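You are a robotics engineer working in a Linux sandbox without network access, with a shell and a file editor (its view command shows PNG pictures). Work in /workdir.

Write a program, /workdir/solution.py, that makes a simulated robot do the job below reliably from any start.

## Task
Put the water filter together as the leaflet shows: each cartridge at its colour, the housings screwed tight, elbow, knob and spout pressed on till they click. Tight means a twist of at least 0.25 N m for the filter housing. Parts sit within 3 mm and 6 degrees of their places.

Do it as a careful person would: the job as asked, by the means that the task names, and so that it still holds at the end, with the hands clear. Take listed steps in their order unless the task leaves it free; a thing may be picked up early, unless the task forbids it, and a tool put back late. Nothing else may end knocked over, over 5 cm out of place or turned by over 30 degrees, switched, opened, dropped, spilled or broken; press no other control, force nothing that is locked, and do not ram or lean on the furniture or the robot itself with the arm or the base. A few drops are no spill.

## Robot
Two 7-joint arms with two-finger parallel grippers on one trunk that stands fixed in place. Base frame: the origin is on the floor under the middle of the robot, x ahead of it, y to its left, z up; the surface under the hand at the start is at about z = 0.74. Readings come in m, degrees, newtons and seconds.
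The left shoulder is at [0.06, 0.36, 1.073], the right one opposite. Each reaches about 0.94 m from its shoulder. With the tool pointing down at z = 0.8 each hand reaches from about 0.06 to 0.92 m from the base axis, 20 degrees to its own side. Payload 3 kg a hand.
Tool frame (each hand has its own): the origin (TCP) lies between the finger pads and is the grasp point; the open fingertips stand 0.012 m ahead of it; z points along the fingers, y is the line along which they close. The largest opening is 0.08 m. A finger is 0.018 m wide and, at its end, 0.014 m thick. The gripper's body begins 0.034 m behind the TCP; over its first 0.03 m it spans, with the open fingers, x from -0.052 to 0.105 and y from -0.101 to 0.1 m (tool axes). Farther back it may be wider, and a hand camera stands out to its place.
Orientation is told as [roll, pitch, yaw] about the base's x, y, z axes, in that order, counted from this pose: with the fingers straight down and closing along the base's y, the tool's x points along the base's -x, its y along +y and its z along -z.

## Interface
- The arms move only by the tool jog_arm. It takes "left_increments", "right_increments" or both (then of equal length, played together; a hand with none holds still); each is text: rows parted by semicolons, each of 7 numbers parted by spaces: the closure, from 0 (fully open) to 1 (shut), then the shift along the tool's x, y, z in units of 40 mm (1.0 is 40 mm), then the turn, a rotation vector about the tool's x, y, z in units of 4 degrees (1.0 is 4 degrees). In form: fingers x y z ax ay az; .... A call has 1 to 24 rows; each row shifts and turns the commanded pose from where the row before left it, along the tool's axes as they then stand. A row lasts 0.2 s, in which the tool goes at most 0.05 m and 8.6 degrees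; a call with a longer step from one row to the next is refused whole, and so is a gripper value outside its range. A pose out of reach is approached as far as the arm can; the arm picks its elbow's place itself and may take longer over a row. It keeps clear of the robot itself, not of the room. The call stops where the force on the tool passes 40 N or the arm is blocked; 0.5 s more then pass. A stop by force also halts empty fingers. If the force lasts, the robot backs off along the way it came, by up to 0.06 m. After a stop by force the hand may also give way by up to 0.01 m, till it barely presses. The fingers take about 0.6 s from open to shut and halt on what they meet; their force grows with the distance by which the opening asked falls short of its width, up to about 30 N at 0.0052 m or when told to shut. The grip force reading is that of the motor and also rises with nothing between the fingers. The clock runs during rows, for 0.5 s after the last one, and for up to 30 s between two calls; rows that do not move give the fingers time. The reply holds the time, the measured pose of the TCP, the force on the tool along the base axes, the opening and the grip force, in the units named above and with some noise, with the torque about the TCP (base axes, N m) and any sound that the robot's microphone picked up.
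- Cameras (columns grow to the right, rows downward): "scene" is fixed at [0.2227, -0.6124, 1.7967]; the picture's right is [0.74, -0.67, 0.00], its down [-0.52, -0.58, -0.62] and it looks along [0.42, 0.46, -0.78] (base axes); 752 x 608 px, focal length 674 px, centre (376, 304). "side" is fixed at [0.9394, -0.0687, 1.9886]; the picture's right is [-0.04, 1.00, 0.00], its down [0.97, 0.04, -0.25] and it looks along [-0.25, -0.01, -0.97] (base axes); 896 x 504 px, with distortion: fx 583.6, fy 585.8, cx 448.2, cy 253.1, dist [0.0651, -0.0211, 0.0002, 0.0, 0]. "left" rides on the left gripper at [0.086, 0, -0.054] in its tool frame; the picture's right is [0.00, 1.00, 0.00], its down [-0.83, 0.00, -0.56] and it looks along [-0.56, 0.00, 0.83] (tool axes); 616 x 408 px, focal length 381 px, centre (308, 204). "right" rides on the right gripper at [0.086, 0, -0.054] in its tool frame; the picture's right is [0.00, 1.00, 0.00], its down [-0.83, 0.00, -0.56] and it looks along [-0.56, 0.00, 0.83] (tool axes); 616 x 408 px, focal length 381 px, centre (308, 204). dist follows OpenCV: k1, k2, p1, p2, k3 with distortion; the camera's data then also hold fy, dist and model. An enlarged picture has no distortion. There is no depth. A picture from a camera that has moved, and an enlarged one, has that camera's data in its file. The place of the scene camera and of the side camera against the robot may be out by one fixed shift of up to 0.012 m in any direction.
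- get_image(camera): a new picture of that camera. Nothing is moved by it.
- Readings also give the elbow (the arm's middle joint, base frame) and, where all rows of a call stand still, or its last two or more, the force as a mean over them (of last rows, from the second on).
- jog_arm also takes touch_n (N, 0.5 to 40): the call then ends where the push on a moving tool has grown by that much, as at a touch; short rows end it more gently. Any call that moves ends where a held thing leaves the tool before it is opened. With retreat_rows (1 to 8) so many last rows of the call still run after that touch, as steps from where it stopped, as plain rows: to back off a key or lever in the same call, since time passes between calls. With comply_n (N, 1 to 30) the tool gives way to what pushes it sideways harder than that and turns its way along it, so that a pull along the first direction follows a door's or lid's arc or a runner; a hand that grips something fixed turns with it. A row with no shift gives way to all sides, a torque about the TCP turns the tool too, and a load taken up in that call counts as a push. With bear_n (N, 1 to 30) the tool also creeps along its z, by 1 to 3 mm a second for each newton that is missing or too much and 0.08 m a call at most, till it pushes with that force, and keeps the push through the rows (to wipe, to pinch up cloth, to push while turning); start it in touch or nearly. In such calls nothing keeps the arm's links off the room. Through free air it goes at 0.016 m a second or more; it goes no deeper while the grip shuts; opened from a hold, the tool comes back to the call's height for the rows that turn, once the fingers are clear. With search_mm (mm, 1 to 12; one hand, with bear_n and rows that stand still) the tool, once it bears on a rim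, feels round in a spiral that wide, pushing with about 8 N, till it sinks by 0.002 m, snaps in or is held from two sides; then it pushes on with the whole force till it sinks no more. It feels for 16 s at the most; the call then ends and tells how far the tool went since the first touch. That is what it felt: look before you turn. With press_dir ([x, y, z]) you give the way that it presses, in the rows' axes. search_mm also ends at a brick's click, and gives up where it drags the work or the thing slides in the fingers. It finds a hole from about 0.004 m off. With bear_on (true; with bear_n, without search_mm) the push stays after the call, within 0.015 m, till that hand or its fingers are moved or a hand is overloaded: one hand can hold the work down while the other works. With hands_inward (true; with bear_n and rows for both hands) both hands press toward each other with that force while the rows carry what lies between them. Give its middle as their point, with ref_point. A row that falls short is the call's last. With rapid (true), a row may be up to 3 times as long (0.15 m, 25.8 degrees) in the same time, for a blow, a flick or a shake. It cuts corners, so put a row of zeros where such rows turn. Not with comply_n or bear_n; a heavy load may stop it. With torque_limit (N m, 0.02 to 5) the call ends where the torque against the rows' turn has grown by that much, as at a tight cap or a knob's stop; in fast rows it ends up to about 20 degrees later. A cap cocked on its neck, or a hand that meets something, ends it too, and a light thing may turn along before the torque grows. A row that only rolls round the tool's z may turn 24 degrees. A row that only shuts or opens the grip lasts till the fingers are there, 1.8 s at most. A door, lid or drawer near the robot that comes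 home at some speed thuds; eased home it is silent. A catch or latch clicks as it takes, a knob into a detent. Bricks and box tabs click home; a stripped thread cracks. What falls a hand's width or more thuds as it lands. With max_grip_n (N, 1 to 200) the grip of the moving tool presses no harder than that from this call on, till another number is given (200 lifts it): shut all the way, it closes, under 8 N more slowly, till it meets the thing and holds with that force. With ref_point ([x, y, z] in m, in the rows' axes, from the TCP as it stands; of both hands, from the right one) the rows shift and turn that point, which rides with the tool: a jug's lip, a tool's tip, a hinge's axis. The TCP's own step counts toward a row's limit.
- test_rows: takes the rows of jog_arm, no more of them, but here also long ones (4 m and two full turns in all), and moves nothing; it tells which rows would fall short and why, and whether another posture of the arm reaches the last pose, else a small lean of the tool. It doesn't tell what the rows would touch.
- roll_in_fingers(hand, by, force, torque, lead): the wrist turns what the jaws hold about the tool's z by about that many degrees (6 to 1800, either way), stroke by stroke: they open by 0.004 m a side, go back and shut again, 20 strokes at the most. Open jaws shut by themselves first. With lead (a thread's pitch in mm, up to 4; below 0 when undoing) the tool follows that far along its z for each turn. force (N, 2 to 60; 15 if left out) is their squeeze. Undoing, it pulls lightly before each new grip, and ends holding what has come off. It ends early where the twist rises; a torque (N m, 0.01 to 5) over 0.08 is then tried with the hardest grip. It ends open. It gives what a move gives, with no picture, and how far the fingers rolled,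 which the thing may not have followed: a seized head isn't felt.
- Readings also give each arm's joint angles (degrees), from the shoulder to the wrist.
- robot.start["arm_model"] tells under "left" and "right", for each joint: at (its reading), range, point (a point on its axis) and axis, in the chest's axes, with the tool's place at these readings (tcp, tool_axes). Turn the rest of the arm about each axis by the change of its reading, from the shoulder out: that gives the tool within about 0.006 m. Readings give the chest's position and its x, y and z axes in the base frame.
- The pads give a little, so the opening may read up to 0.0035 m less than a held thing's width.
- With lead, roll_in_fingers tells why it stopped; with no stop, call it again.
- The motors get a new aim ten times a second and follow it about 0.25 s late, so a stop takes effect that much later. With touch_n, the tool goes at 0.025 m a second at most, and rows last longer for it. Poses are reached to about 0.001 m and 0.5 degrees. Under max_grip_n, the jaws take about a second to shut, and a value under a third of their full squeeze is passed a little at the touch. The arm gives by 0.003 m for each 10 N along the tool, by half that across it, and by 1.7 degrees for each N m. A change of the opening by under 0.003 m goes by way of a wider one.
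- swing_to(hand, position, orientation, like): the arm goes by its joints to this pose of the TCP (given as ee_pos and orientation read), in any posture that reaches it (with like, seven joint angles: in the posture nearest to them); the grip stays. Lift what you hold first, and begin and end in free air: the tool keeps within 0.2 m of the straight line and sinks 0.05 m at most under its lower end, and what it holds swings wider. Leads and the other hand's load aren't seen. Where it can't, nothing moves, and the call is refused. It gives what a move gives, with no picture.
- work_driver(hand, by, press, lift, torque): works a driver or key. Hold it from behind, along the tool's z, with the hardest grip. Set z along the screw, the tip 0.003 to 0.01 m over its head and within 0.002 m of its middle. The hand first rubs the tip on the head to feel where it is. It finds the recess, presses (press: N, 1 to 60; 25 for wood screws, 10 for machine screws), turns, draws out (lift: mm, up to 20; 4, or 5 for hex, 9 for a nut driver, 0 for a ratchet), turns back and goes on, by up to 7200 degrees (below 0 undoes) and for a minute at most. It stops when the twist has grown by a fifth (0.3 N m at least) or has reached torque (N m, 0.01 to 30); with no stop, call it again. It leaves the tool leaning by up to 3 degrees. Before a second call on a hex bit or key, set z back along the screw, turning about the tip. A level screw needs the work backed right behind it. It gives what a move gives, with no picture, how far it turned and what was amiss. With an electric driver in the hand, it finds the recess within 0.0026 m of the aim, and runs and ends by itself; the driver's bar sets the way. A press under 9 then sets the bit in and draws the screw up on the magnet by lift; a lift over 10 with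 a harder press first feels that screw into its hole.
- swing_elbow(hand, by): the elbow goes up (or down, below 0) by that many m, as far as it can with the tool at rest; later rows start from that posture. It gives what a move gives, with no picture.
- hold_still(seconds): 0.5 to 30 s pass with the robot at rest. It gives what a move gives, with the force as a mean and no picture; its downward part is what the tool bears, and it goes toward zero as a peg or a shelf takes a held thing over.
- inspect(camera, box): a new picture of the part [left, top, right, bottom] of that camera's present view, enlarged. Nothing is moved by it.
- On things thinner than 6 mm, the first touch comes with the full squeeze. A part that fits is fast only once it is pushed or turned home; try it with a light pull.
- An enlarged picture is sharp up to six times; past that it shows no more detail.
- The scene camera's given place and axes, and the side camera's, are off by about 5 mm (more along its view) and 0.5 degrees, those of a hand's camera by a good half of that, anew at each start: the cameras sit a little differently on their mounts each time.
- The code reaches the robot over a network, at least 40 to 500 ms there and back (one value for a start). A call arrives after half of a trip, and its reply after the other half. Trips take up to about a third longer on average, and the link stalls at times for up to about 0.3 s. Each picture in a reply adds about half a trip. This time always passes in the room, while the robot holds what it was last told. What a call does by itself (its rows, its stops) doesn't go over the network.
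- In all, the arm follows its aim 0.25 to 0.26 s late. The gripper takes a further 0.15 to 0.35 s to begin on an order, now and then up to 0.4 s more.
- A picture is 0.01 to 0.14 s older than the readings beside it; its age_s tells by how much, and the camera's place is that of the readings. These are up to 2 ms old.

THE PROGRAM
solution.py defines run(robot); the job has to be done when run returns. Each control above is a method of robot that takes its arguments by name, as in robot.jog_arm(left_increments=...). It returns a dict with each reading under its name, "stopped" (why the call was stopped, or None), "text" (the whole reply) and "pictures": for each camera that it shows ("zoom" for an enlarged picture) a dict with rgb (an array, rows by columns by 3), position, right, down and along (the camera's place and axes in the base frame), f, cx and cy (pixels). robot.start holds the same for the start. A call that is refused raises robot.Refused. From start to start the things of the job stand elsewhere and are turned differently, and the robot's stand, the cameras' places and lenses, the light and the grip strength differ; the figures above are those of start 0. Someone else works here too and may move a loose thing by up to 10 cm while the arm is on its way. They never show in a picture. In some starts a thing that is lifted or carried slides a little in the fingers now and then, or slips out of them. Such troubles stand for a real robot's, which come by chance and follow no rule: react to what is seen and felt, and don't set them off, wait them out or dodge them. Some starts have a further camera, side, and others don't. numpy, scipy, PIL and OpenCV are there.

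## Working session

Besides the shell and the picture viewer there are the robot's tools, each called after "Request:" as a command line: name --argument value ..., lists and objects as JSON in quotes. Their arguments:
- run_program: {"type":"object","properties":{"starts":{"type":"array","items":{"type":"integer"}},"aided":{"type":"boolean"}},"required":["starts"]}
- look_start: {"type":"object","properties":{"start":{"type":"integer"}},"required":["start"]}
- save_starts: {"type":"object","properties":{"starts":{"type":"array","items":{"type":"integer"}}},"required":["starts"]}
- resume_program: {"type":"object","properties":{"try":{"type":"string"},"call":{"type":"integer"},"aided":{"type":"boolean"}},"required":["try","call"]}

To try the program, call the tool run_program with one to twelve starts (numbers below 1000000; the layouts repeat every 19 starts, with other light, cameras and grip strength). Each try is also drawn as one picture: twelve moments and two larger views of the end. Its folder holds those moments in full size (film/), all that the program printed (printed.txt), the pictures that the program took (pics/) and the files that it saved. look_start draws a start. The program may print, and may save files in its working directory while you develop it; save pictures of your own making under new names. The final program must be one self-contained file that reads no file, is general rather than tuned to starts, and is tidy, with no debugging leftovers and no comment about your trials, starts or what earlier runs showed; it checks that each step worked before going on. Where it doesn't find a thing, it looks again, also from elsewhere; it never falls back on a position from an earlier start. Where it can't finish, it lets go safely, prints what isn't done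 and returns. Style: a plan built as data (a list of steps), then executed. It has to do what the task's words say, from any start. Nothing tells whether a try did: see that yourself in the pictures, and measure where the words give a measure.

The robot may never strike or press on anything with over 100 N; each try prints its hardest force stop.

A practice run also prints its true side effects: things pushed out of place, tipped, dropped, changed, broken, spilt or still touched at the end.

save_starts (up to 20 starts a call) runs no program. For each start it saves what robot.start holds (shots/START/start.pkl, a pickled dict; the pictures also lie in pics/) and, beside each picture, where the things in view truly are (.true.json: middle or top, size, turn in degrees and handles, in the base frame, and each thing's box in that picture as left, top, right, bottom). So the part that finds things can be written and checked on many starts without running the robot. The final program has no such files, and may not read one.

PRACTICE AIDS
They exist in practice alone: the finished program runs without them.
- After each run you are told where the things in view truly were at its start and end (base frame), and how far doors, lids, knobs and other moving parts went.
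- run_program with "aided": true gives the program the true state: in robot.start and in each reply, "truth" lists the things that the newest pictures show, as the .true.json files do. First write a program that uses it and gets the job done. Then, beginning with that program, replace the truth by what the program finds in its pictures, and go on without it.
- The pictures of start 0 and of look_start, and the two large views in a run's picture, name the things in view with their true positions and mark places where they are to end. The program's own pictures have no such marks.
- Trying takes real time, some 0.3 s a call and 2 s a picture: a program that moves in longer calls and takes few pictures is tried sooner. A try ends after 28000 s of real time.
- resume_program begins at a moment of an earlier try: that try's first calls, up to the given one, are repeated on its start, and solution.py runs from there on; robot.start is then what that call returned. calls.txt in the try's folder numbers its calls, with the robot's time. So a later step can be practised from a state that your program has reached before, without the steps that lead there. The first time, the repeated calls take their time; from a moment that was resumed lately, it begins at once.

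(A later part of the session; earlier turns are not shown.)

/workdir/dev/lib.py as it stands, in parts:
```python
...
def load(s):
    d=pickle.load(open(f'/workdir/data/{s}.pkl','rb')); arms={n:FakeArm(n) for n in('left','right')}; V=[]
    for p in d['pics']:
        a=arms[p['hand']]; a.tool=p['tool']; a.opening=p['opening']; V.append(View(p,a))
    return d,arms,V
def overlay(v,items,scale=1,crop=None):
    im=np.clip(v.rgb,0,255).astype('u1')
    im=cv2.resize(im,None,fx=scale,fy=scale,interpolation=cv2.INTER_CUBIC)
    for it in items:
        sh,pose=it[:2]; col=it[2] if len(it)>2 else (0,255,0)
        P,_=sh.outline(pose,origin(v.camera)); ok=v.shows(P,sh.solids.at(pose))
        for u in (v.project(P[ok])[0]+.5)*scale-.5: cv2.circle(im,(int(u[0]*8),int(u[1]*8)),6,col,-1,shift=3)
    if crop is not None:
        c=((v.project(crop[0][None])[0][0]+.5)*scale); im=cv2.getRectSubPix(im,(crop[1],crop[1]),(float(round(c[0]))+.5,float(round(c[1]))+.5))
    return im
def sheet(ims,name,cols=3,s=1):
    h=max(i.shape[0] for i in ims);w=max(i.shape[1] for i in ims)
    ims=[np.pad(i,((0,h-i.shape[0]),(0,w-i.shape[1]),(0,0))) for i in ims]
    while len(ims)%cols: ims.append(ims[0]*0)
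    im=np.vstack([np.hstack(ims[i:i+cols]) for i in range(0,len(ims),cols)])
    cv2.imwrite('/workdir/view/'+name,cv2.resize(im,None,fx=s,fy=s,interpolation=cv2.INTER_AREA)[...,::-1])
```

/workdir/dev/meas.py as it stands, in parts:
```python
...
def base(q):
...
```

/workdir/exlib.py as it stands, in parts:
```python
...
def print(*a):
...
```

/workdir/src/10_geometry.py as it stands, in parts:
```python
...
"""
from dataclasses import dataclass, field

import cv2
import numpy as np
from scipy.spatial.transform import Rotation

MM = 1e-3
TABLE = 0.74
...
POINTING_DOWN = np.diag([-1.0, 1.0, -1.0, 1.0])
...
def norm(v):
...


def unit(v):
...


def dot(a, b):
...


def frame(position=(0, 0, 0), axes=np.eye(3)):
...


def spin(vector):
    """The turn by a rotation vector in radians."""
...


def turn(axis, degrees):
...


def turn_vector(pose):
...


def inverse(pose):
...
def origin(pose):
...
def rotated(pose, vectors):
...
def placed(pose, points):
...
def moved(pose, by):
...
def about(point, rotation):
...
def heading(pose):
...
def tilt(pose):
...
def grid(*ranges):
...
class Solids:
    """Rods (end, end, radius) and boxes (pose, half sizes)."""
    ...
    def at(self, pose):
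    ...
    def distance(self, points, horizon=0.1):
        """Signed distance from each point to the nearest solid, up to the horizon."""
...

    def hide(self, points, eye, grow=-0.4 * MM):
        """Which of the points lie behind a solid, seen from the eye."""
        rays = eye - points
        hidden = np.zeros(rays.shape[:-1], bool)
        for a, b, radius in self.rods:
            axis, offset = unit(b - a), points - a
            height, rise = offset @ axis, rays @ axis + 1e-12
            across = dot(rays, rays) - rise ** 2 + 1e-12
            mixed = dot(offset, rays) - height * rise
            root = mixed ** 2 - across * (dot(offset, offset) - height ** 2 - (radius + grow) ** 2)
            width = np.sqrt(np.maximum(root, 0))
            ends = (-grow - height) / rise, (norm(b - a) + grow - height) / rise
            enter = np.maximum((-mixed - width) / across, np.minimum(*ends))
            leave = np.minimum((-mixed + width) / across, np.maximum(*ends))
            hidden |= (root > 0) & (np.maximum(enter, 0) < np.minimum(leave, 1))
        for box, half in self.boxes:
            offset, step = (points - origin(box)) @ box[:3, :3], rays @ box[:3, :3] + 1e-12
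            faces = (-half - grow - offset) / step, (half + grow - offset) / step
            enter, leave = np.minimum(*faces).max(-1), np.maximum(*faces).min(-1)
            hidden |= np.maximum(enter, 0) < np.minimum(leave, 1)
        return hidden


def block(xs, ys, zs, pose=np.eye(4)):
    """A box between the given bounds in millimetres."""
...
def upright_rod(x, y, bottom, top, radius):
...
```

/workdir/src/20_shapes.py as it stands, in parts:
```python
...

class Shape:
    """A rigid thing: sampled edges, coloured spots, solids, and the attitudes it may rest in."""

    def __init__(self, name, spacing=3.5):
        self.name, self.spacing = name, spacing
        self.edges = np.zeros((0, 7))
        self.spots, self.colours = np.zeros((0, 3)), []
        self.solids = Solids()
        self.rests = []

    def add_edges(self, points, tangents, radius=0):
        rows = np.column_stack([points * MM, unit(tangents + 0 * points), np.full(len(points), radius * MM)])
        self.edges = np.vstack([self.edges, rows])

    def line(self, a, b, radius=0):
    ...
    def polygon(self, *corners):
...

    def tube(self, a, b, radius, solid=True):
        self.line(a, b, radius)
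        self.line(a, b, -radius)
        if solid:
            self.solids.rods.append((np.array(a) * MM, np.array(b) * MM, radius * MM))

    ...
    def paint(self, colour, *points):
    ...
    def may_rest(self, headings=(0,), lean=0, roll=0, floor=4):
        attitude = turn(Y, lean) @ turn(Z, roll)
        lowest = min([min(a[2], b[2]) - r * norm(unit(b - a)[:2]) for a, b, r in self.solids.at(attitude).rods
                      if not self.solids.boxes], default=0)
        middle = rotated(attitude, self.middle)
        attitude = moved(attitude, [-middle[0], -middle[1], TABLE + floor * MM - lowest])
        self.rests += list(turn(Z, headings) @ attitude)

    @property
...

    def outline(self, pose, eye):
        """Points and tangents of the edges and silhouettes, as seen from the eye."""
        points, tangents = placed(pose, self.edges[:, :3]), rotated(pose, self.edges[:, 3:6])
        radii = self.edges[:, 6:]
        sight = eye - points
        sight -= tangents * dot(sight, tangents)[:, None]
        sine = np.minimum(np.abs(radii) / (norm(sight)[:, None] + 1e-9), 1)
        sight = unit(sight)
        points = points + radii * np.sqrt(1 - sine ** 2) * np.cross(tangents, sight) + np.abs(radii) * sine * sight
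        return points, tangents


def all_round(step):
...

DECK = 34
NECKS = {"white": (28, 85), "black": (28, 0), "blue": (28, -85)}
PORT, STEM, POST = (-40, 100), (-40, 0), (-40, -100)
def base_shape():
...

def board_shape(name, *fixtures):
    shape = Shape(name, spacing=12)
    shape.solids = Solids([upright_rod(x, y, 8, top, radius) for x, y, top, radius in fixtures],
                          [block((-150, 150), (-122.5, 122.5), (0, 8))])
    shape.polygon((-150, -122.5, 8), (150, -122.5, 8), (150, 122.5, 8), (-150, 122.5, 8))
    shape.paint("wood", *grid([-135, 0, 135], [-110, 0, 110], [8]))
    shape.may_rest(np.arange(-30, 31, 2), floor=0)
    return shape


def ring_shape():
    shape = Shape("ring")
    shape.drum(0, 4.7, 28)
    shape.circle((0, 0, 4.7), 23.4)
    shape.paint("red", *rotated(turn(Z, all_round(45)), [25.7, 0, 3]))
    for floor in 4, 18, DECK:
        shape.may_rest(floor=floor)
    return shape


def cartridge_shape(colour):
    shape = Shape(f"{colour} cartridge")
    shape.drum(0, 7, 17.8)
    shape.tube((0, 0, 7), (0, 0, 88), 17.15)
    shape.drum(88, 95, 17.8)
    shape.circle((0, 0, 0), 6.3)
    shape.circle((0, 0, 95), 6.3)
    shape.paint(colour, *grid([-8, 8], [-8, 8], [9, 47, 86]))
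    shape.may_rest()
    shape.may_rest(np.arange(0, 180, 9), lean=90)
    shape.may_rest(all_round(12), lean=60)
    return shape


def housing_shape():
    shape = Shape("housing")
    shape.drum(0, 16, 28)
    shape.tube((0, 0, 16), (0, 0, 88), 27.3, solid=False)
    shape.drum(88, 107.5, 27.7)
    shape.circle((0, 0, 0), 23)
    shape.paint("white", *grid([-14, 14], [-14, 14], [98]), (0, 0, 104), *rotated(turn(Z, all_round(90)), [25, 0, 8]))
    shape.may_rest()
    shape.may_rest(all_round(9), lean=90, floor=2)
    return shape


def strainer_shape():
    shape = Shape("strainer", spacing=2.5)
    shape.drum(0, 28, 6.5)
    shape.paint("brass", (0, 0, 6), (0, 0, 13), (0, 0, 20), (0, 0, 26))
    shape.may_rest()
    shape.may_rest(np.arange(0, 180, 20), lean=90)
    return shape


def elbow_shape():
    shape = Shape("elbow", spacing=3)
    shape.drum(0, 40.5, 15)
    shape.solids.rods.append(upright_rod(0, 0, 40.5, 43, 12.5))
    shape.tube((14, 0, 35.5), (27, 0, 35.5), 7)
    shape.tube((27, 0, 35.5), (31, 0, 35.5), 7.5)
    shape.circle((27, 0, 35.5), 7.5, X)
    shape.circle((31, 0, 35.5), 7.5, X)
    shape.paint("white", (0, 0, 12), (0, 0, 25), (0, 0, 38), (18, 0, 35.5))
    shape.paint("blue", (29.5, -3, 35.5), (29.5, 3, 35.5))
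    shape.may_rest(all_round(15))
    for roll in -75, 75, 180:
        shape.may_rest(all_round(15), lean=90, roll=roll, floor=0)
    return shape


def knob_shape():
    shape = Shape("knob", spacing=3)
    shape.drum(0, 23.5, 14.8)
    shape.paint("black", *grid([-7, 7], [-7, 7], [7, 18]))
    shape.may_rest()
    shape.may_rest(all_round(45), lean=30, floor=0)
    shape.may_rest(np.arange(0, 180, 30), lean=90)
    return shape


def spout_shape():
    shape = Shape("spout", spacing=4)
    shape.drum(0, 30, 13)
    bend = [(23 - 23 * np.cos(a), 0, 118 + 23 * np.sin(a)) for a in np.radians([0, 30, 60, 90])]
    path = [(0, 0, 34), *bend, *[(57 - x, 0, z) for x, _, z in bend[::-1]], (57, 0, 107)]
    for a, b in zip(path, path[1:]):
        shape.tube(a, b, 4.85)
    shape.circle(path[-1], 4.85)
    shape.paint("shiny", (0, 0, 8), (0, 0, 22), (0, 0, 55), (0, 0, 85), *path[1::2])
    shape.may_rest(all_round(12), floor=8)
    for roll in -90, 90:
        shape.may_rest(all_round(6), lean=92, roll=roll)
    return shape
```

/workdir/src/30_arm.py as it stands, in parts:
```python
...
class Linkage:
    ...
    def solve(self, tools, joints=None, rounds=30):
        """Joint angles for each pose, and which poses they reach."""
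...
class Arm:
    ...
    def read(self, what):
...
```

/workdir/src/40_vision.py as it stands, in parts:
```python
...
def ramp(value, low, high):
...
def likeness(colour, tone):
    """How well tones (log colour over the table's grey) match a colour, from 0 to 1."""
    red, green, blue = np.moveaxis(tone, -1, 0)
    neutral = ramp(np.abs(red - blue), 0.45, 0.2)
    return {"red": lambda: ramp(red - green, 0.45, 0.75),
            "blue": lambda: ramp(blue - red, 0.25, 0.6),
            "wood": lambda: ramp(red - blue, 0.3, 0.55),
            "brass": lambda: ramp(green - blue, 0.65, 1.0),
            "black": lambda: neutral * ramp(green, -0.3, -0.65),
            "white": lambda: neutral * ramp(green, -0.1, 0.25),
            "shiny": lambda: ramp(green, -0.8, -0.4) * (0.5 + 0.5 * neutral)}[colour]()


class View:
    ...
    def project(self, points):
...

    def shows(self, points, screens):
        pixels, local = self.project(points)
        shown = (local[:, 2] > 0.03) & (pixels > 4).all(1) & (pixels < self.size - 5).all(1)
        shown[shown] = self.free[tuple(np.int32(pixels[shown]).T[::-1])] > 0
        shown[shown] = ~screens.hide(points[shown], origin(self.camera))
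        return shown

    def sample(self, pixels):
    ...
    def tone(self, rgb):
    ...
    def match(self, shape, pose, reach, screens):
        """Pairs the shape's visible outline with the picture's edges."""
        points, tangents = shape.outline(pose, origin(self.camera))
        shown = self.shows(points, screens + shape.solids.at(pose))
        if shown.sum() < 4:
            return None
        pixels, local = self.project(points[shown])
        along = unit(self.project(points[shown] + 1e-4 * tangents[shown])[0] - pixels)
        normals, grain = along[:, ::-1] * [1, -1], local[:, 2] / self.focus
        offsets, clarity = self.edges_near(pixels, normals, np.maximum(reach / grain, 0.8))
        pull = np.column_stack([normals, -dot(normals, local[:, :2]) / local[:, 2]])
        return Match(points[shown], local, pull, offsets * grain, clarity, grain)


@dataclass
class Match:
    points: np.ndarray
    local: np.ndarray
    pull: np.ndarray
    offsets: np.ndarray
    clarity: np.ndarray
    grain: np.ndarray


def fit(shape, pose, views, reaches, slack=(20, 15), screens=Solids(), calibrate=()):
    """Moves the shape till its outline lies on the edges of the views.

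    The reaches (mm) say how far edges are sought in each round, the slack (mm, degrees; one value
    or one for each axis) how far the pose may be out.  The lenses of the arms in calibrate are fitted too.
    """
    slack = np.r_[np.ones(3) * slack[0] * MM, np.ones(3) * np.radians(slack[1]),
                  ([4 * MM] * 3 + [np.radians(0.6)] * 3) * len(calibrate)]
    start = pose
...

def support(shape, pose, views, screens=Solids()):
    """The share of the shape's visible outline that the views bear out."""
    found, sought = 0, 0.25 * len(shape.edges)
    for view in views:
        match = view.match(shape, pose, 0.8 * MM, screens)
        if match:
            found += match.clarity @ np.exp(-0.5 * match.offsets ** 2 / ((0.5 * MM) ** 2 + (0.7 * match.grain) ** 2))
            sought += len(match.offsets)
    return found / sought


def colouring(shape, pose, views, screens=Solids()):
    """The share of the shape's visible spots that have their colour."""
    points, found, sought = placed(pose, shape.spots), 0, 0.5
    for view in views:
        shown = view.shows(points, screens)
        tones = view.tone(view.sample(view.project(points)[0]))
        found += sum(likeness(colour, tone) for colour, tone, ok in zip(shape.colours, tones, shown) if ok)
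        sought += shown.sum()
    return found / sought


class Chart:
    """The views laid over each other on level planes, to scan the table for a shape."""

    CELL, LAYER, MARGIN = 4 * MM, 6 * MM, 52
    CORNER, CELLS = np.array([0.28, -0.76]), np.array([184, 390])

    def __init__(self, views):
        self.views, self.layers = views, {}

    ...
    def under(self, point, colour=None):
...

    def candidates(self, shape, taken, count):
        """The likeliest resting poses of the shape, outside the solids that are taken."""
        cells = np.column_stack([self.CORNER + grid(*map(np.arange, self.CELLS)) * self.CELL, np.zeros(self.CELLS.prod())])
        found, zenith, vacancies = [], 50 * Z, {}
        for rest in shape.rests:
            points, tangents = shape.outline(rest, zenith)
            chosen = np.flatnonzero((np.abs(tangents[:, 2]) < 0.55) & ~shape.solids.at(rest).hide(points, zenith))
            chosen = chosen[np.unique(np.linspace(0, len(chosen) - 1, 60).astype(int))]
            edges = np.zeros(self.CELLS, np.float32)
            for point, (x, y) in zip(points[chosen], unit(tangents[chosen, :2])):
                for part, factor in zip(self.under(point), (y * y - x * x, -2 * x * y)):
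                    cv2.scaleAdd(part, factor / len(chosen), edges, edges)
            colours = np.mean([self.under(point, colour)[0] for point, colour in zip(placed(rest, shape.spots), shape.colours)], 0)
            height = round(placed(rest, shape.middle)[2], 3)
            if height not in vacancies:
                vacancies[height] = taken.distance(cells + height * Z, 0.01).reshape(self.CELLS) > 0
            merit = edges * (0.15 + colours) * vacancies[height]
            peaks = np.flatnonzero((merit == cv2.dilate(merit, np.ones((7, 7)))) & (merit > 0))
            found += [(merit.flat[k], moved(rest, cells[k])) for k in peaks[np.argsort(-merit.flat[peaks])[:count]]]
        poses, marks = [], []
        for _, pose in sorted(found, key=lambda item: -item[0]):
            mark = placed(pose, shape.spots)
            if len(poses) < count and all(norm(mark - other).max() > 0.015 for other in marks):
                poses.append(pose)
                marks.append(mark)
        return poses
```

```bash
cd /workdir; python - <<'E'
import re
p='src/20_shapes.py'; s=open(p).read()
s=s.replace('''        self.rests = []

    def add_edges''','''        self.rests = []
        self.twins = [np.eye(4)]
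        self.pinches = []

    def add_edges''')
s=s.replace('''    """A rigid thing: sampled edges, coloured spots, solids, and the attitudes it may rest in."""
''','''    """A rigid thing: its sampled edges, coloured spots and solids, how it may rest and be pinched.

    Twins are turns that leave it looking nearly the same.
    """
''')
s=s.replace("        self.rests += list(turn(Z, headings) @ attitude)\n","        self.rests.append(turn(Z, headings) @ attitude)\n")
s=s.replace('''class Shape:
''','''LEANS = np.array([-90, -75, -60, -45, -30, -20, -10, 0, 10, 20, 30, 45, 60, 75, 90])
AZIMUTHS = np.arange(0, 360, 10)


@dataclass(frozen=True)
class Pinch:
    """Where the pads meet a part (mm): height on its axis, width, how near the fingertips, how far aside."""
    height: float
    width: float
    depth: float
    cost: float = 0
    aside: float = 0
    azimuths: tuple = tuple(AZIMUTHS)

    def grasps(self):
        """The tool's poses in the part's frame, for every lean and azimuth."""
        leaning = frame([0, self.aside * MM, self.height * MM]) @ turn(Y, -LEANS) @ POINTING_DOWN
        return turn(Z, AZIMUTHS) @ (leaning @ frame([0, 0, -self.depth * MM]))[:, None]


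class Shape:
''')
s=s.replace('''    def outline(self, pose, eye):''','''    @cached_property
    def skin(self):
        """A cloud of points on the surface."""
        points = np.vstack([self.outline(np.eye(4), 10 * side)[0] for side in (X, Y)])
        return np.pad(points[np.unique(np.round(points / 0.007), axis=0, return_index=True)[1]], [(0, 0), (0, 1)])

    @property
    def upside_down(self):
        return about(self.middle, turn(X, 180))

    def outline(self, pose, eye):''')
s=s.replace('''    for floor in 4, 18, DECK:
        shape.may_rest(floor=floor)
''','''    for floor in 4, PEDESTAL, DECK:
        shape.may_rest(floor=floor)
    shape.pinches = [Pinch(2.4, 56, 7), Pinch(2.4, 56, 10.7, cost=0.8)]
''')
s=s.replace("DECK = 34\n","BOARD, PEDESTAL, DECK = 8, 18, 34\n")
s=s.replace('''    shape.may_rest(all_round(12), lean=60)
''','''    shape.may_rest(all_round(12), lean=60)
    shape.pinches = [Pinch(77, 34.5, 2), Pinch(55, 34.5, 3, cost=0.5)]
''')
s=s.replace('''    shape.may_rest(all_round(9), lean=90, floor=2)
''','''    shape.may_rest(all_round(9), lean=90, floor=2)
    shape.twins.append(shape.upside_down)
    shape.pinches = [Pinch(98, 55.4, 2), Pinch(72, 54.6, 3, cost=0.5)]
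''')
s=s.replace('''    shape.may_rest(np.arange(0, 180, 20), lean=90)
''','''    shape.may_rest(np.arange(0, 180, 20), lean=90)
    shape.pinches = [Pinch(23, 13, 7)]
''')
s=s.replace('''    for roll in -75, 75, 180:
        shape.may_rest(all_round(15), lean=90, roll=roll, floor=0)
''','''    for roll in -70, 70, 180:
        shape.may_rest(all_round(15), lean=90, roll=roll, floor=0)
    shape.twins = list(turn(Z, all_round(30)))
    shape.pinches = [Pinch(28, 30, 3), Pinch(14, 30, 5, cost=0.4),
                     Pinch(35.5, 46, 4, cost=0.6, aside=8, azimuths=(270,)),
                     Pinch(35.5, 46, 4, cost=0.6, aside=-8, azimuths=(90,))]
''')
s=s.replace('''    shape.may_rest(np.arange(0, 180, 30), lean=90)
''','''    shape.may_rest(np.arange(0, 180, 30), lean=90)
    shape.pinches = [Pinch(15, 30, 4)]
''')
s=s.replace('''        shape.may_rest(all_round(6), lean=92, roll=roll)
    return shape
''','''        shape.may_rest(all_round(6), lean=92, roll=roll)
    shape.pinches = [Pinch(18, 26, 4, cost=0.3), Pinch(55, 9.7, 8), Pinch(85, 9.7, 8, cost=0.3),
                     Pinch(119, 9.7, 6, cost=0.8, azimuths=(0, 180))]
    return shape
''')
s=s.replace('''def board_shape(name, *fixtures):
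    shape = Shape(name, spacing=12)
    shape.solids = Solids([upright_rod(x, y, 8, top, radius) for x, y, top, radius in fixtures],
                          [block((-150, 150), (-122.5, 122.5), (0, 8))])
    shape.polygon((-150, -122.5, 8), (150, -122.5, 8), (150, 122.5, 8), (-150, 122.5, 8))
    shape.paint("wood", *grid([-135, 0, 135], [-110, 0, 110], [8]))
    shape.may_rest(np.arange(-30, 31, 2), floor=0)
    return shape
''','''def board_shape(*fixtures):
    shape = Shape("board", spacing=12)
    shape.solids = Solids([upright_rod(x, y, BOARD, top, radius) for x, y, top, radius in fixtures],
                          [block((-150, 150), (-122.5, 122.5), (0, BOARD))])
    shape.polygon(*[(150 * x, 122.5 * y, BOARD) for x, y in ((-1, -1), (1, -1), (1, 1), (-1, 1))])
    shape.paint("wood", *grid([-135, 0, 135], [-110, 0, 110], [BOARD]))
    shape.may_rest(np.arange(-30, 31, 2), floor=0)
    return shape


def leaflet_shape():
    """The leaflet on its stand, from the middle of its lower edge; the wall is right behind it."""
    shape = Shape("leaflet", spacing=12)
    shape.solids.boxes += [block((0, 300), (-211, 211), (-5, 0), turn(Y, -60.3)),
                           block((150, 190), (-211, 211), (0, 262))]
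    shape.polygon((0, -210, 3), (148, -210, 262), (148, 210, 262), (0, 210, 3))
    shape.paint("white", *grid([12], [-195, 0, 195], [24]))
    return shape
''')
open(p,'w').write(s)
p='src/10_geometry.py'; s=open(p).read()
s=s.replace("from dataclasses import dataclass, field\n","from dataclasses import dataclass\nfrom functools import cached_property\n")
open(p,'w').write(s)

p='src/40_vision.py'; s=open(p).read()
a=s.index("def fit("); b=s.index("def support(")
s=s[:a]+'''def fit(shape, pose, views, reaches, slack, screens, axes=np.eye(4), calibrate=()):
    """Moves the shape till its outline lies on the edges of the views.

    The reaches (mm) say how far edges are sought in each round.  The slack (mm, degrees; one value or
    one for each of the axes) says how far the pose may be out.  Arms in calibrate get their lens fitted too.
    """
    stiffness = block_diag(*[axes[:3, :3] / (np.ones(3) * value) ** 2 @ axes[:3, :3].T
                             for value in (np.multiply(slack[0], MM), np.radians(slack[1]))],
                           *[np.eye(3) / (4 * MM) ** 2, np.eye(3) / np.radians(0.6) ** 2] * len(calibrate))
    start = pose
    for reach in np.array(reaches) * MM:
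        pivot, rows, offsets, weights, spreads = placed(pose, shape.middle), [], [], [], []
        for view in views:
            match = view.match(shape, pose, reach, screens)
            if match:
                pull = rotated(view.camera, match.pull)
                lens = -np.hstack([match.pull, np.cross(match.local, match.pull)])
                rows.append(np.hstack([pull, np.cross(match.points - pivot, pull)]
                                      + [lens * (arm is view.arm) for arm in calibrate]))
                offsets.append(match.offsets)
                weights.append(match.clarity)
                spreads.append(np.hypot(0.35 * reach, 0.4 * match.grain))
        if not rows:
            break
        rows, offsets, weights, spreads = map(np.concatenate, (rows, offsets, weights, spreads))
        drift = np.concatenate([pivot - placed(start, shape.middle), turn_vector(pose @ inverse(start))]
                               + [np.r_[origin(arm.lens), turn_vector(arm.lens)] for arm in calibrate])
        step = np.zeros(len(drift))
        for width in 3, 2, 1.5, 1.5:
            trust = 0.2 * weights / spreads ** 2 / (1 + ((offsets - rows @ step) / (width * spreads)) ** 2) ** 2
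            step = np.linalg.solve((rows.T * trust) @ rows + stiffness, rows.T @ (trust * offsets) - stiffness @ drift)
        pose = moved(about(pivot, spin(step[3:6])) @ pose, step[:3])
        for arm, change in zip(calibrate, step[6:].reshape(-1, 6)):
            arm.lens = arm.lens @ frame(change[:3]) @ spin(change[3:])
    return pose


'''+s[b:]
s=s.replace("def support(shape, pose, views, screens=Solids()):","def support(shape, pose, views, screens):")
a=s.index("def colouring("); b=s.index("class Chart")
s=s[:a]+'''def colouring(shape, pose, views, screens):
    """How far the shape's visible spots have their colours; each colour counts alike."""
    points, colours = placed(pose, shape.spots), np.array(shape.colours)
    shown = np.array([view.shows(points, screens) for view in views])
    tones = np.array([view.tone(view.sample(view.project(points)[0])) for view in views])
    return np.mean([likeness(colour, tones[shown & (colours == colour)]).sum()
                    / (0.5 + (shown & (colours == colour)).sum()) for colour in set(shape.colours)])


def merit(shape, pose, views, screens):
    return support(shape, pose, views, screens) * np.sqrt(colouring(shape, pose, views, screens))


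WIDE, NEAR, FINE = (7, 5, 3, 2, 1.5, 1, 1), (3, 2, 1.4, 1, 0.7, 0.5), (1.2, 0.8, 0.5, 0.4)


def ranked(shape, guesses, views, screens, slack=(8, 12), reaches=WIDE):
    """The guesses, fitted, as (merit, pose), the best first."""
    poses = [fit(shape, guess, views, reaches, slack, screens) for guess in guesses]
    return sorted(((merit(shape, pose, views, screens), pose) for pose in poses), key=lambda pair: -pair[0])


'''+s[b:]
a=s.index("    def candidates(")
s=s[:a]+'''    def rating(self, shape, rest):
        """For every cell, how well the shape matches when it rests there."""
        zenith = 50 * Z
        points, tangents = shape.outline(rest, zenith)
        chosen = np.flatnonzero((np.abs(tangents[:, 2]) < 0.55) & ~shape.solids.at(rest).hide(points, zenith))
        chosen = chosen[np.unique(np.linspace(0, len(chosen) - 1, 60).astype(int))]
        edges = np.zeros(self.CELLS, np.float32)
        for point, (x, y) in zip(points[chosen], unit(tangents[chosen, :2])):
            for part, factor in zip(self.under(point), (y * y - x * x, -2 * x * y)):
                cv2.scaleAdd(part, factor / len(chosen), edges, edges)
        colours = [self.under(point, colour)[0] for point, colour in zip(placed(rest, shape.spots), shape.colours)]
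        return edges * (0.15 + np.mean(colours, 0))

    def candidates(self, shape, taken, count):
        """For each way of resting, the likeliest poses that keep out of the solids that are taken."""
        cells = np.pad(self.CORNER + grid(*map(np.arange, self.CELLS)) * self.CELL, [(0, 0), (0, 1)])
        for rests in shape.rests:
            found, marks = [], []
            vacant = taken.distance(cells + placed(rests[0], shape.middle) + 3 * MM * Z, 0.01).reshape(self.CELLS) > 0
            for rest in rests:
                rating = self.rating(shape, rest) * vacant
                peaks = np.flatnonzero((rating == cv2.dilate(rating, np.ones((7, 7)))) & (rating > 0))
                found += [(rating.flat[k], moved(rest, cells[k])) for k in peaks[np.argsort(-rating.flat[peaks])[:count]]]
            for _, pose in sorted(found, key=lambda pair: -pair[0]):
                mark = placed(pose, shape.spots)
                if len(marks) < count and all(norm(mark - other).max() > 0.015 for other in marks) \\
                        and taken.distance(mark).min() > -6 * MM:
                    marks.append(mark)
                    yield pose
'''
open(p,'w').write(s)
p='src/10_geometry.py'; s=open(p).read()
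s=s.replace("from scipy.spatial.transform","from scipy.linalg import block_diag\nfrom scipy.spatial.transform")
open(p,'w').write(s)
E
cat > src/50_plan.py <<'E'


# ---------------------------------------------------------------------------------------- the plan

@dataclass(frozen=True)
class Step:
    """One part onto its seat.  Heights (mm) are those of the part's underside over the table."""
    name: str
    shape: Shape
    spot: tuple
    rim: float
    let_go: float
    home: float
    finish: str
    facing: float = None


BASE, LEAFLET = base_shape(), leaflet_shape()
CARTRIDGE_BOARD = board_shape(*[(x, -55, 21, 25) for x in (-95, 0, 95)])
HOUSING_BOARD = board_shape((-112, 54, 21, 11), (107, 76, 30, 6))
RING, HOUSING, STRAINER = ring_shape(), housing_shape(), strainer_shape()
ELBOW, KNOB, SPOUT = elbow_shape(), knob_shape(), spout_shape()
CARTRIDGES = {colour: cartridge_shape(colour) for colour in NECKS}

PLAN = [
    *[Step(f"sealing ring over the {colour} neck", RING, spot, rim=53, let_go=41, home=34, finish="lay")
      for colour, spot in NECKS.items()],
    *[Step(f"{colour} cartridge at its colour", CARTRIDGES[colour], spot, rim=53, let_go=34, home=34, finish="lay")
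      for colour, spot in NECKS.items()],
    *[Step(f"housing screwed tight over the {colour} cartridge", HOUSING, spot, rim=53, let_go=48, home=39, finish="screw")
      for colour, spot in NECKS.items()],
    Step("strainer in the inlet", STRAINER, PORT, rim=49, let_go=38, home=34, finish="lay"),
    Step("elbow clicked onto the inlet", ELBOW, PORT, rim=49, let_go=34, home=34, finish="click", facing=90),
    Step("knob clicked onto its stem", KNOB, STEM, rim=54, let_go=37.5, home=37.5, finish="click"),
    Step("spout clicked onto its post", SPOUT, POST, rim=56, let_go=34, home=34, finish="click", facing=-90),
]
E
cat > src/60_scene.py <<'E'


# --------------------------------------------------------------------------------------- the scene

CONVINCING = 0.29


@dataclass(eq=False)
class Thing:
    shape: Shape
    pose: np.ndarray = None
    step: Step = None

    @property
    def middle(self):
        return placed(self.pose, self.shape.middle)


class Scene:
    """What is known of the table.  A thing's pose is None while it is missing; a part at home has its step."""

    def __init__(self):
        self.base, self.leaflet = Thing(BASE), Thing(LEAFLET)
        self.boards = {1: Thing(CARTRIDGE_BOARD), -1: Thing(HOUSING_BOARD)}
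        order = [HOUSING, *CARTRIDGES.values(), RING, KNOB, ELBOW, STRAINER, SPOUT]
        self.parts = [Thing(shape) for shape in sorted((step.shape for step in PLAN), key=order.index)]
        self.room = Solids(boxes=[block((0, 2000), (-2000, 2000), (0, TABLE / MM))])
        self.beyond = Solids()

    def solids(self, *without):
        things = [self.base, self.leaflet, *self.boards.values(), *self.parts]
        return sum((thing.shape.solids.at(thing.pose) for thing in things
                    if thing.pose is not None and thing not in without), self.room)

    def loose(self, shape=None):
        return [part for part in self.parts if not part.step and part.pose is not None and shape in (None, part.shape)]

    def seat(self, step, height, facing=0):
        return self.base.pose @ frame(np.array([*step.spot, height]) * MM) @ turn(Z, facing)

    def shift_base(self, pose):
        for part in self.parts:
            if part.step:
                part.pose = pose @ inverse(self.base.pose) @ part.pose
        self.base.pose = pose

    def settled(self, pose):
        """The pose, set exactly upright on the surface under it if it nearly is."""
        floors = self.base.pose[2, 3] + np.array([0, BOARD, PEDESTAL]) * MM
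        floor = floors[np.abs(floors - pose[2, 3]).argmin()]
        if tilt(pose) > 6 or abs(floor - pose[2, 3]) > 3 * MM:
            return pose
        return frame([*pose[:2, 3], floor]) @ turn(Z, heading(pose))

    def find_base(self, views):
        found = ranked(BASE, Chart(views).candidates(BASE, Solids(), 4), views, Solids(), ((10, 10, 5), (0.5, 0.5, 5)))
        if not found or found[0][0] < CONVINCING:
            return False
        if self.base.pose is None:
            self.base.pose = found[0][1]
        self.shift_base(found[0][1])
        return True

    def find_furniture(self, views):
        """The leaflet behind the base, the walls by it, and the board on either side."""
        guesses = self.base.pose @ frame(grid([0.17, 0.18], np.arange(-0.06, 0.061, 0.012), [0]))
        self.leaflet.pose = ranked(LEAFLET, guesses, views, self.solids(self.leaflet), ((10, 10, 1), (0.3, 0.3, 2)))[0][1]
        self.room += Solids(boxes=[block((195, 400), (-900, 900), (0, 900), self.leaflet.pose),
                                   block((-700, 400), (640, 900), (0, 900), self.base.pose)])
        self.beyond = Solids(boxes=[block((-900, 900), (-1400, -630), (-50, 300), self.base.pose)])
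        chart = Chart(views)
        for side, board in self.boards.items():
            other_side = Solids(boxes=[block((-900, 900), (0, -2000 * side), (-50, 300), self.base.pose)])
            guesses = chart.candidates(board.shape, other_side + self.beyond, 3)
            found = ranked(board.shape, guesses, views, self.solids(board), ((8, 8, 1), (0.2, 0.2, 4)))
            board.pose = found[0][1] if found and found[0][0] > CONVINCING else None

    def best_twin(self, part, pose, views):
        twins = [pose @ twin for twin in part.shape.twins if tilt(pose @ twin) < 135]
        return ranked(part.shape, twins, views, self.solids(part), (3, 10), NEAR)[:1]

    def find_parts(self, views):
        """Searches the views for every missing part."""
        chart = Chart(views)
        for shape in dict.fromkeys(part.shape for part in self.parts if part.pose is None):
            missing = [part for part in self.parts if part.shape is shape and part.pose is None]
            guesses = chart.candidates(shape, self.solids() + self.beyond, len(missing) + 3)
            for score, pose in ranked(shape, guesses, views, self.solids()):
                if missing and score > CONVINCING - 0.05 and self.plausible(shape, pose):
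                    for score, pose in self.best_twin(missing[0], pose, views):
                        if score > CONVINCING:
                            missing.pop(0).pose = self.settled(pose)

    def plausible(self, shape, pose):
        """Whether the shape rests on something there, and in nothing."""
        points = placed(pose, shape.skin[:, :3])
        distances = self.solids().distance(points)
        return distances.min() < 6 * MM and np.mean(distances < -3.5 * MM) < 0.08

    def review(self, views):
        """Forgets the place of every loose part that the views should show there and do not."""
        for part in self.loose():
            screens = self.solids(part)
            showing = [view for view in views if view.shows(placed(part.pose, part.shape.skin[:, :3]), screens).mean() > 0.7
                       and norm(origin(view.camera) - part.middle) < 0.65]
            if showing:
                score, pose = ranked(part.shape, [part.pose], showing, screens, (2, 3), NEAR)[0]
                if score < 0.55 * CONVINCING:
                    part.pose = None
E
cat > dev/t_scene.py <<'E'
from lib import *
cal=pickle.load(open('/workdir/data/cal.pkl','rb'))
NAMES={'housing':'filter housing','blue cartridge':'mineral cartridge','black cartridge':'carbon cartridge','white cartridge':'sediment cartridge','ring':'sealing ring','knob':'tap knob','elbow':'inlet elbow','strainer':'thimble strainer','spout':'swivel spout','leaflet':'leaflet'}
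for s in map(int,sys.argv[1:]):
    d,arms,V=load(s); t0=time.time(); base,l=cal[s]
    for n in arms: arms[n].lens=l[n]
    W=[V[i] for i in(0,3,4,5,6,7,8,11,12,13,14,15)]
    sc=Scene(); sc.base.pose=base; sc.find_furniture(W); t1=time.time(); sc.find_parts(W)
    txt=''
    for p in sc.parts+[sc.leaflet]:
        if p.pose is None: txt+=f' {p.shape.name}:MISSING'; continue
        t=min([t for t in d['truth'] if t['name']==NAMES[p.shape.name]],key=lambda t:norm(p.middle-t['centre'])); e=(p.middle-t['centre'])*1e3
        if p is sc.leaflet: e[0]+=22
        txt+=f" {p.shape.name[:3]}:{merit(p.shape,p.pose,W,sc.solids(p)):.2f}"+(f'(BAD {e.round()})' if norm(e)>6 else '')
    print(s,txt,[b.pose is not None for b in sc.boards.values()],f'{t1-t0:.0f}s {time.time()-t1:.0f}s',flush=True)
    pickle.dump(dict(base=base,leaflet=sc.leaflet.pose,boards={k:b.pose for k,b in sc.boards.items()},parts=[p.pose for p in sc.parts],room=(sc.room.rods,sc.room.boxes)),open(f'/workdir/data/scene{s}.pkl','wb'))
E
cd dev; export OMP_NUM_THREADS=1 OPENBLAS_NUM_THREADS=1; (python t_scene.py 0 1 2 3 4 5 6 7 8 9 > /tmp/a.txt 2>&1 &  python t_scene.py 10 11 12 13 14 15 16 17 18 > /tmp/b.txt 2>&1; wait); cat /tmp/a.txt /tmp/b.txt
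```

```text
0  hou:0.52 hou:0.51 hou:0.46 whi:0.53 bla:0.68 blu:0.69 rin:0.77 rin:0.76 rin:0.70 kno:0.65 elb:0.67 str:0.62 spo:0.48 lea:0.87 [True, True] 4s 46s
1  hou:0.35 hou:0.31 hou:0.30 whi:0.57 bla:0.62 blu:0.62 rin:0.70 rin:0.66 rin:0.64 kno:0.55 elb:0.47 str:0.50 spo:0.49(BAD [ 89. 195.  -5.]) lea:0.72 [True, True] 4s 48s
2  hou:0.43 hou:0.35 hou:0.24 whi:0.46 bla:0.68 blu:0.66 rin:0.71 rin:0.60 rin:0.56 kno:0.56 elb:0.55 str:0.50 spo:0.47(BAD [ 51. 170.  -6.]) lea:0.79 [True, True] 4s 49s
3  hou:0.45 hou:0.45 housing:MISSING whi:0.41 bla:0.61 blu:0.54 rin:0.61 rin:0.58 rin:0.53 kno:0.51 elb:0.51 str:0.46 spo:0.49 lea:0.71 [True, True] 4s 46s
4  hou:0.32 hou:0.31 housing:MISSING whi:0.37 bla:0.66 blu:0.59 rin:0.69 rin:0.61 rin:0.65 kno:0.57 elb:0.53 str:0.50 spo:0.52(BAD [ 30. 267.  -8.]) lea:0.76 [True, True] 4s 39s
5  hou:0.48 hou:0.38 hou:0.37 whi:0.40 bla:0.68 blu:0.66 rin:0.73 rin:0.63 rin:0.62 kno:0.64 elb:0.54 str:0.55 spo:0.49 lea:0.81 [True, True] 4s 42s
6  hou:0.54 hou:0.38 hou:0.33 whi:0.43 bla:0.57 blu:0.60 rin:0.59 rin:0.58 rin:0.53 kno:0.54 elb:0.50 str:0.59 spo:0.45(BAD [ 68. 128.  -8.]) lea:0.70 [True, True] 5s 44s
7  hou:0.50 hou:0.49 hou:0.31 whi:0.50 bla:0.53 blu:0.63 rin:0.72 rin:0.68 rin:0.63 kno:0.58 elb:0.68 str:0.58 spo:0.55 lea:0.81 [True, True] 4s 43s
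8  hou:0.46 hou:0.36 hou:0.41 whi:0.55 bla:0.61 blu:0.64 rin:0.00 rin:0.65 rin:0.00 kno:0.60 elb:0.42(BAD [-5.  4. -3.]) str:0.51 spo:0.47(BAD [ 93. 164. -73.]) lea:0.78 [True, True] 3s 43s
9  hou:0.50 hou:0.42 hou:0.36 whi:0.54 bla:0.63 blu:0.64 rin:0.71 rin:0.60 rin:0.67 kno:0.56 elb:0.59 str:0.59 spo:0.50(BAD [121. 162. -74.]) lea:0.81 [True, True] 3s 39s
10  hou:0.48 hou:0.32 housing:MISSING whi:0.43 bla:0.54 blu:0.61 rin:0.64 rin:0.00 rin:0.00 kno:0.55 elb:0.53 str:0.39 spo:0.42(BAD [ 51. 149.  -8.]) lea:0.71 [True, True] 4s 43s
11  hou:0.47 hou:0.45 hou:0.36 whi:0.49 bla:0.58 blu:0.70 rin:0.68 rin:0.73 rin:0.63 kno:0.55 elb:0.62 str:0.52 spo:0.50(BAD [ 78. 168.  -5.]) lea:0.84 [True, True] 4s 48s
12  hou:0.55 hou:0.43 hou:0.35 whi:0.47 bla:0.71 blu:0.67 rin:0.77 rin:0.71 rin:0.66 kno:0.59 elb:0.54 str:0.46 spo:0.56 lea:0.83 [True, True] 4s 46s
13  hou:0.41 hou:0.42 hou:0.33 whi:0.36 bla:0.61 blu:0.55 rin:0.61 rin:0.53 rin:0.54 kno:0.54 elb:0.50 str:0.44 spo:0.46 lea:0.68 [True, True] 4s 48s
14  hou:0.55 hou:0.47 hou:0.30 whi:0.46 bla:0.63 blu:0.68 rin:0.75 rin:0.63 rin:0.62 kno:0.62 elb:0.49 str:0.58 spo:0.51 lea:0.83 [True, True] 4s 41s
15  hou:0.53 hou:0.49 hou:0.43 whi:0.55 bla:0.55 blu:0.64 rin:0.67 rin:0.71 rin:0.58 kno:0.62 elb:0.60 str:0.48 spo:0.53(BAD [ -3. 142.  -4.]) lea:0.78 [True, True] 4s 44s
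16  hou:0.37 hou:0.35 hou:0.32 whi:0.39 bla:0.58 blu:0.59 rin:0.66 rin:0.63 rin:0.58 kno:0.54 elb:0.50 str:0.40 spo:0.43(BAD [ 65. 123.  -2.]) lea:0.74 [True, True] 5s 46s
17  hou:0.47 hou:0.46 hou:0.33 whi:0.54 bla:0.65 blu:0.63 rin:0.74 rin:0.70 rin:0.63 kno:0.58 elb:0.66 str:0.50 spo:0.53 lea:0.86 [True, True] 4s 43s
18  hou:0.46 hou:0.46 hou:0.40 whi:0.44 bla:0.63 blu:0.67 rin:0.74 rin:0.66 rin:0.63 kno:0.57 elb:0.59 str:0.51 spo:0.52 lea:0.80 [True, True] 4s 42s
```

```bash
cd /workdir; python - <<'E'
p='src/10_geometry.py'; s=open(p).read()
s=s.replace('''    def hide(self, points, eye, grow=-0.4 * MM):
        """Which of the points lie behind a solid, seen from the eye."""
        rays = eye - points
        hidden = np.zeros(rays.shape[:-1], bool)
        for a, b, radius in self.rods:
            axis''','''    @cached_property
    def bounds(self):
        """A ball around each rod: centres and radii."""
        ends = np.array([rod[:2] for rod in self.rods]).reshape(-1, 2, 3)
        return ends.mean(1), np.hypot(norm(ends[:, 1] - ends[:, 0]) / 2, [rod[2] for rod in self.rods])

    def hide(self, points, eye, grow=-0.4 * MM):
        """Which of the points lie behind a solid, seen from the eye."""
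        rays, hidden = eye - points, np.zeros(len(points), bool)
        centres, radii = self.bounds
        sights = unit(rays)
        offsets = eye - centres
        misses = dot(offsets, offsets) - (np.maximum(sights @ offsets.T, 0) ** 2).max(0, initial=0)
        for index in np.flatnonzero(misses < radii ** 2):
            a, b, radius = self.rods[index]
            axis''')
open(p,'w').write(s)
p='src/20_shapes.py'; s=open(p).read()
s=s.replace("27.3, solid=False)","27.3)").replace('''    def tube(self, a, b, radius, solid=True):
        self.line(a, b, radius)
        self.line(a, b, -radius)
        if solid:
            self.solids''','''    def tube(self, a, b, radius):
        self.line(a, b, radius)
        self.line(a, b, -radius)
        self.solids''').replace('''    @property
    def middle''','''    @cached_property
    def middle''')
open(p,'w').write(s)
p='src/40_vision.py'; s=open(p).read()
s=s.replace('''    def shows(self, points, screens):
        pixels, local = self.project(points)
        shown = (local[:, 2] > 0.03) & (pixels > 4).all(1) & (pixels < self.size - 5).all(1)
        shown[shown] = self.free[tuple(np.int32(pixels[shown]).T[::-1])] > 0
        shown[shown] = ~screens.hide(points[shown], origin(self.camera))
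        return shown
''','''    def shows(self, points, *screens):
        pixels, local = self.project(points)
        shown = (local[:, 2] > 0.03) & (pixels > 4).all(1) & (pixels < self.size - 5).all(1)
        shown[shown] = self.free[tuple(np.int32(pixels[shown]).T[::-1])] > 0
        for solids in screens:
            if shown.any():
                shown[shown] = ~solids.hide(points[shown], origin(self.camera))
        return shown
''')
s=s.replace("shown = self.shows(points, screens + shape.solids.at(pose))","shown = self.shows(points, shape.solids.at(pose), screens)")
s=s.replace("return Match(points[shown], local,","return Match(shown, points[shown], local,").replace("class Match:\n","class Match:\n    shown: np.ndarray\n")
a=s.index("def support("); b=s.index("def colouring(")
s=s[:a]+'''def support(shape, pose, views, screens):
    """The share of the shape's outline that the views bear out; what other things hide counts against it."""
    found, sought, exposed = np.zeros((3, len(shape.edges)))
    for view in views:
        exposed += view.shows(shape.outline(pose, origin(view.camera))[0], shape.solids.at(pose))
        match = view.match(shape, pose, 0.8 * MM, screens)
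        if match:
            tolerance = np.hypot(0.5 * MM, 0.7 * match.grain)
            found[match.shown] += match.clarity * np.exp(-0.5 * (match.offsets / tolerance) ** 2)
            sought[match.shown] += 1
    covered = np.minimum(sought, 2).sum() / (np.minimum(exposed, 2).sum() + 1)
    return found.sum() / (sought.sum() + 0.1 * len(shape.edges)) * min(1.2 * covered, 1)


'''+s[b:]
s=s.replace("ramp(green, -0.1, 0.25)","ramp(green, -0.25, 0.15)")
s=s.replace('''    poses = [fit(shape, guess, views, reaches, slack, screens) for guess in guesses]
    return sorted(((merit(shape, pose, views, screens), pose) for pose in poses), key=lambda pair: -pair[0])
''','''    found = []
    for guess in guesses:
        useful = [view for view in views if view.shows(placed(guess, shape.edges[::4, :3])).any()]
        if useful:
            pose = fit(shape, guess, useful, reaches, slack, screens)
            found.append((merit(shape, pose, useful, screens), pose))
    return sorted(found, key=lambda pair: -pair[0])
''')
open(p,'w').write(s)
p='src/60_scene.py'; s=open(p).read()
s=s.replace('''        points = placed(pose, shape.skin[:, :3])
        distances = self.solids().distance(points)
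        return distances.min() < 6 * MM and np.mean(distances < -3.5 * MM) < 0.08
''','''        distances = self.solids().distance(placed(pose, shape.skin[:, :3]))
        apart = all(norm(placed(pose, shape.middle) - part.middle) > 0.015 for part in self.parts if part.pose is not None)
        return apart and distances.min() < 6 * MM and np.mean(distances < -3.5 * MM) < 0.08
''')
open(p,'w').write(s)
E
cd dev; sed -i 's/v.shows(P,sh.solids.at(pose))/v.shows(P,sh.solids.at(pose))/' lib.py; export OMP_NUM_THREADS=1 OPENBLAS_NUM_THREADS=1; (python t_scene.py 0 1 2 3 4 5 6 7 8 9 > /tmp/a.txt 2>&1 &  python t_scene.py 10 11 12 13 14 15 16 17 18 > /tmp/b.txt 2>&1; wait); cat /tmp/a.txt /tmp/b.txt | sed 's/\[True, True\]//'
```

```text
0  hou:0.57 hou:0.58 hou:0.51 whi:0.61 bla:0.72 blu:0.72 rin:0.80 rin:0.78 rin:0.72 kno:0.67 elb:0.70 str:0.63 spo:0.50 lea:0.93  3s 27s
1  hou:0.44 hou:0.38 hou:0.37 whi:0.62 bla:0.66 blu:0.65 rin:0.72 rin:0.68 rin:0.65 kno:0.57 elb:0.51 str:0.52 spo:0.43 lea:0.80  4s 25s
2  hou:0.51 hou:0.41 hou:0.31 whi:0.55 bla:0.71 blu:0.69 rin:0.73 rin:0.61 rin:0.58 kno:0.58 elb:0.58 str:0.51 spo:0.44 lea:0.85  3s 25s
3  hou:0.51 hou:0.51 hou:0.36 whi:0.50 bla:0.67 blu:0.56 rin:0.62 rin:0.59 rin:0.54 kno:0.52 elb:0.54 str:0.47 spo:0.50 lea:0.77  3s 23s
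4  hou:0.38 hou:0.38 hou:0.35 whi:0.47 bla:0.69 blu:0.61 rin:0.72 rin:0.67 rin:0.57 kno:0.58 elb:0.56 str:0.52 spo:0.40 lea:0.83  3s 23s
5  hou:0.52 hou:0.43 hou:0.43 whi:0.50 bla:0.73 blu:0.69 rin:0.75 rin:0.64 rin:0.63 kno:0.65 elb:0.57 str:0.56 spo:0.50 lea:0.88  3s 23s
6  hou:0.58 hou:0.45 hou:0.42 whi:0.50 bla:0.61 blu:0.63 rin:0.60 rin:0.60 rin:0.55 kno:0.55 elb:0.53 str:0.62 spo:0.47 lea:0.76  3s 25s
7  hou:0.55 hou:0.54 hou:0.40 whi:0.60 bla:0.56 blu:0.66 rin:0.74 rin:0.69 rin:0.65 kno:0.60 elb:0.70 str:0.59 spo:0.56 lea:0.88  3s 27s
8  hou:0.51 hou:0.41 hou:0.48 whi:0.58 bla:0.66 blu:0.67 rin:0.71 rin:0.66 rin:0.60 kno:0.61 elb:0.44 str:0.52 spo:0.38 lea:0.84  3s 26s
9  hou:0.57 hou:0.49 hou:0.43 whi:0.61 bla:0.67 blu:0.68 rin:0.73 rin:0.62 rin:0.68 kno:0.58 elb:0.62 str:0.61 spo:0.43 lea:0.87  3s 22s
10  hou:0.53 hou:0.37 hou:0.34 whi:0.50 bla:0.58 blu:0.63 rin:0.66 rin:0.62 rin:0.56 kno:0.56 elb:0.55 str:0.40 spo:0.36 lea:0.78  3s 29s
11  hou:0.52 hou:0.50 hou:0.42 whi:0.59 bla:0.66 blu:0.73 rin:0.69 rin:0.76 rin:0.65 kno:0.56 elb:0.65 str:0.53 spo:0.52 lea:0.89  3s 25s
12  hou:0.61 hou:0.50 hou:0.42 whi:0.56 bla:0.76 blu:0.70 rin:0.79 rin:0.72 rin:0.67 kno:0.60 elb:0.56 str:0.49 spo:0.57 lea:0.89  3s 29s
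13  hou:0.48 hou:0.44 hou:0.36 whi:0.42 bla:0.64 blu:0.56 rin:0.64 rin:0.55 rin:0.55 kno:0.55 elb:0.55 str:0.45 spo:0.47 lea:0.71  3s 22s
14  hou:0.59 hou:0.53 hou:0.38 whi:0.58 bla:0.67 blu:0.72 rin:0.77 rin:0.65 rin:0.64 kno:0.64 elb:0.52 str:0.60 spo:0.53 lea:0.90  2s 23s
15  hou:0.59 hou:0.56 hou:0.50 whi:0.62 bla:0.57 blu:0.67 rin:0.69 rin:0.72 rin:0.66 kno:0.63 elb:0.63 str:0.50 spo:0.33(BAD [ -3. 101.  -1.]) lea:0.84  3s 27s
16  hou:0.43 hou:0.42 hou:0.38 whi:0.48 bla:0.61 blu:0.61 rin:0.68 rin:0.64 rin:0.59 kno:0.55 elb:0.53 str:0.42 spo:0.38 lea:0.78  3s 28s
17  hou:0.55 hou:0.52 hou:0.42 whi:0.61 bla:0.69 blu:0.67 rin:0.76 rin:0.71 rin:0.64 kno:0.59 elb:0.69 str:0.52 spo:0.54 lea:0.91  3s 25s
18  hou:0.53 hou:0.52 hou:0.49 whi:0.55 bla:0.64 blu:0.70 rin:0.76 rin:0.67 rin:0.64 kno:0.56 elb:0.62 str:0.53 spo:0.53 lea:0.89  3s 26s
```

```bash
cd /workdir/dev; cat >> lib.py <<'E'
def scene_of(s):
    D=pickle.load(open(f'/workdir/data/scene{s}.pkl','rb')); sc=Scene(); sc.base.pose=D['base']; sc.leaflet.pose=D['leaflet']; sc.room=Solids(*D['room'])
    for k,b in sc.boards.items(): b.pose=D['boards'][k]
    for p,q in zip(sc.parts,D['parts']): p.pose=q
    return sc
def loaded(s):
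    d,arms,V=load(s); l=pickle.load(open('/workdir/data/cal.pkl','rb'))[s][1]
    for n in arms: arms[n].lens=l[n]
    return d,arms,V
E
cat > t_show3.py <<'E'
from lib import *
ims=[]
for s in (1,10,4,13):
    d,arms,V=loaded(s); sc=scene_of(s)
    h=[p for p in sc.parts if p.shape is HOUSING]
    for p in (h[0],h[2]):
        for i in (12,13): 
            ims.append(overlay(V[i],[],3,(p.middle,400))); 
            ims.append(overlay(V[i],[(HOUSING,p.pose)],3,(p.middle,400)))
sheet(ims[4:8]+ims[12:16]+ims[16:20]+ims[28:],'m.png',4)
E
python t_show3.py
```

```text
(no output)
```

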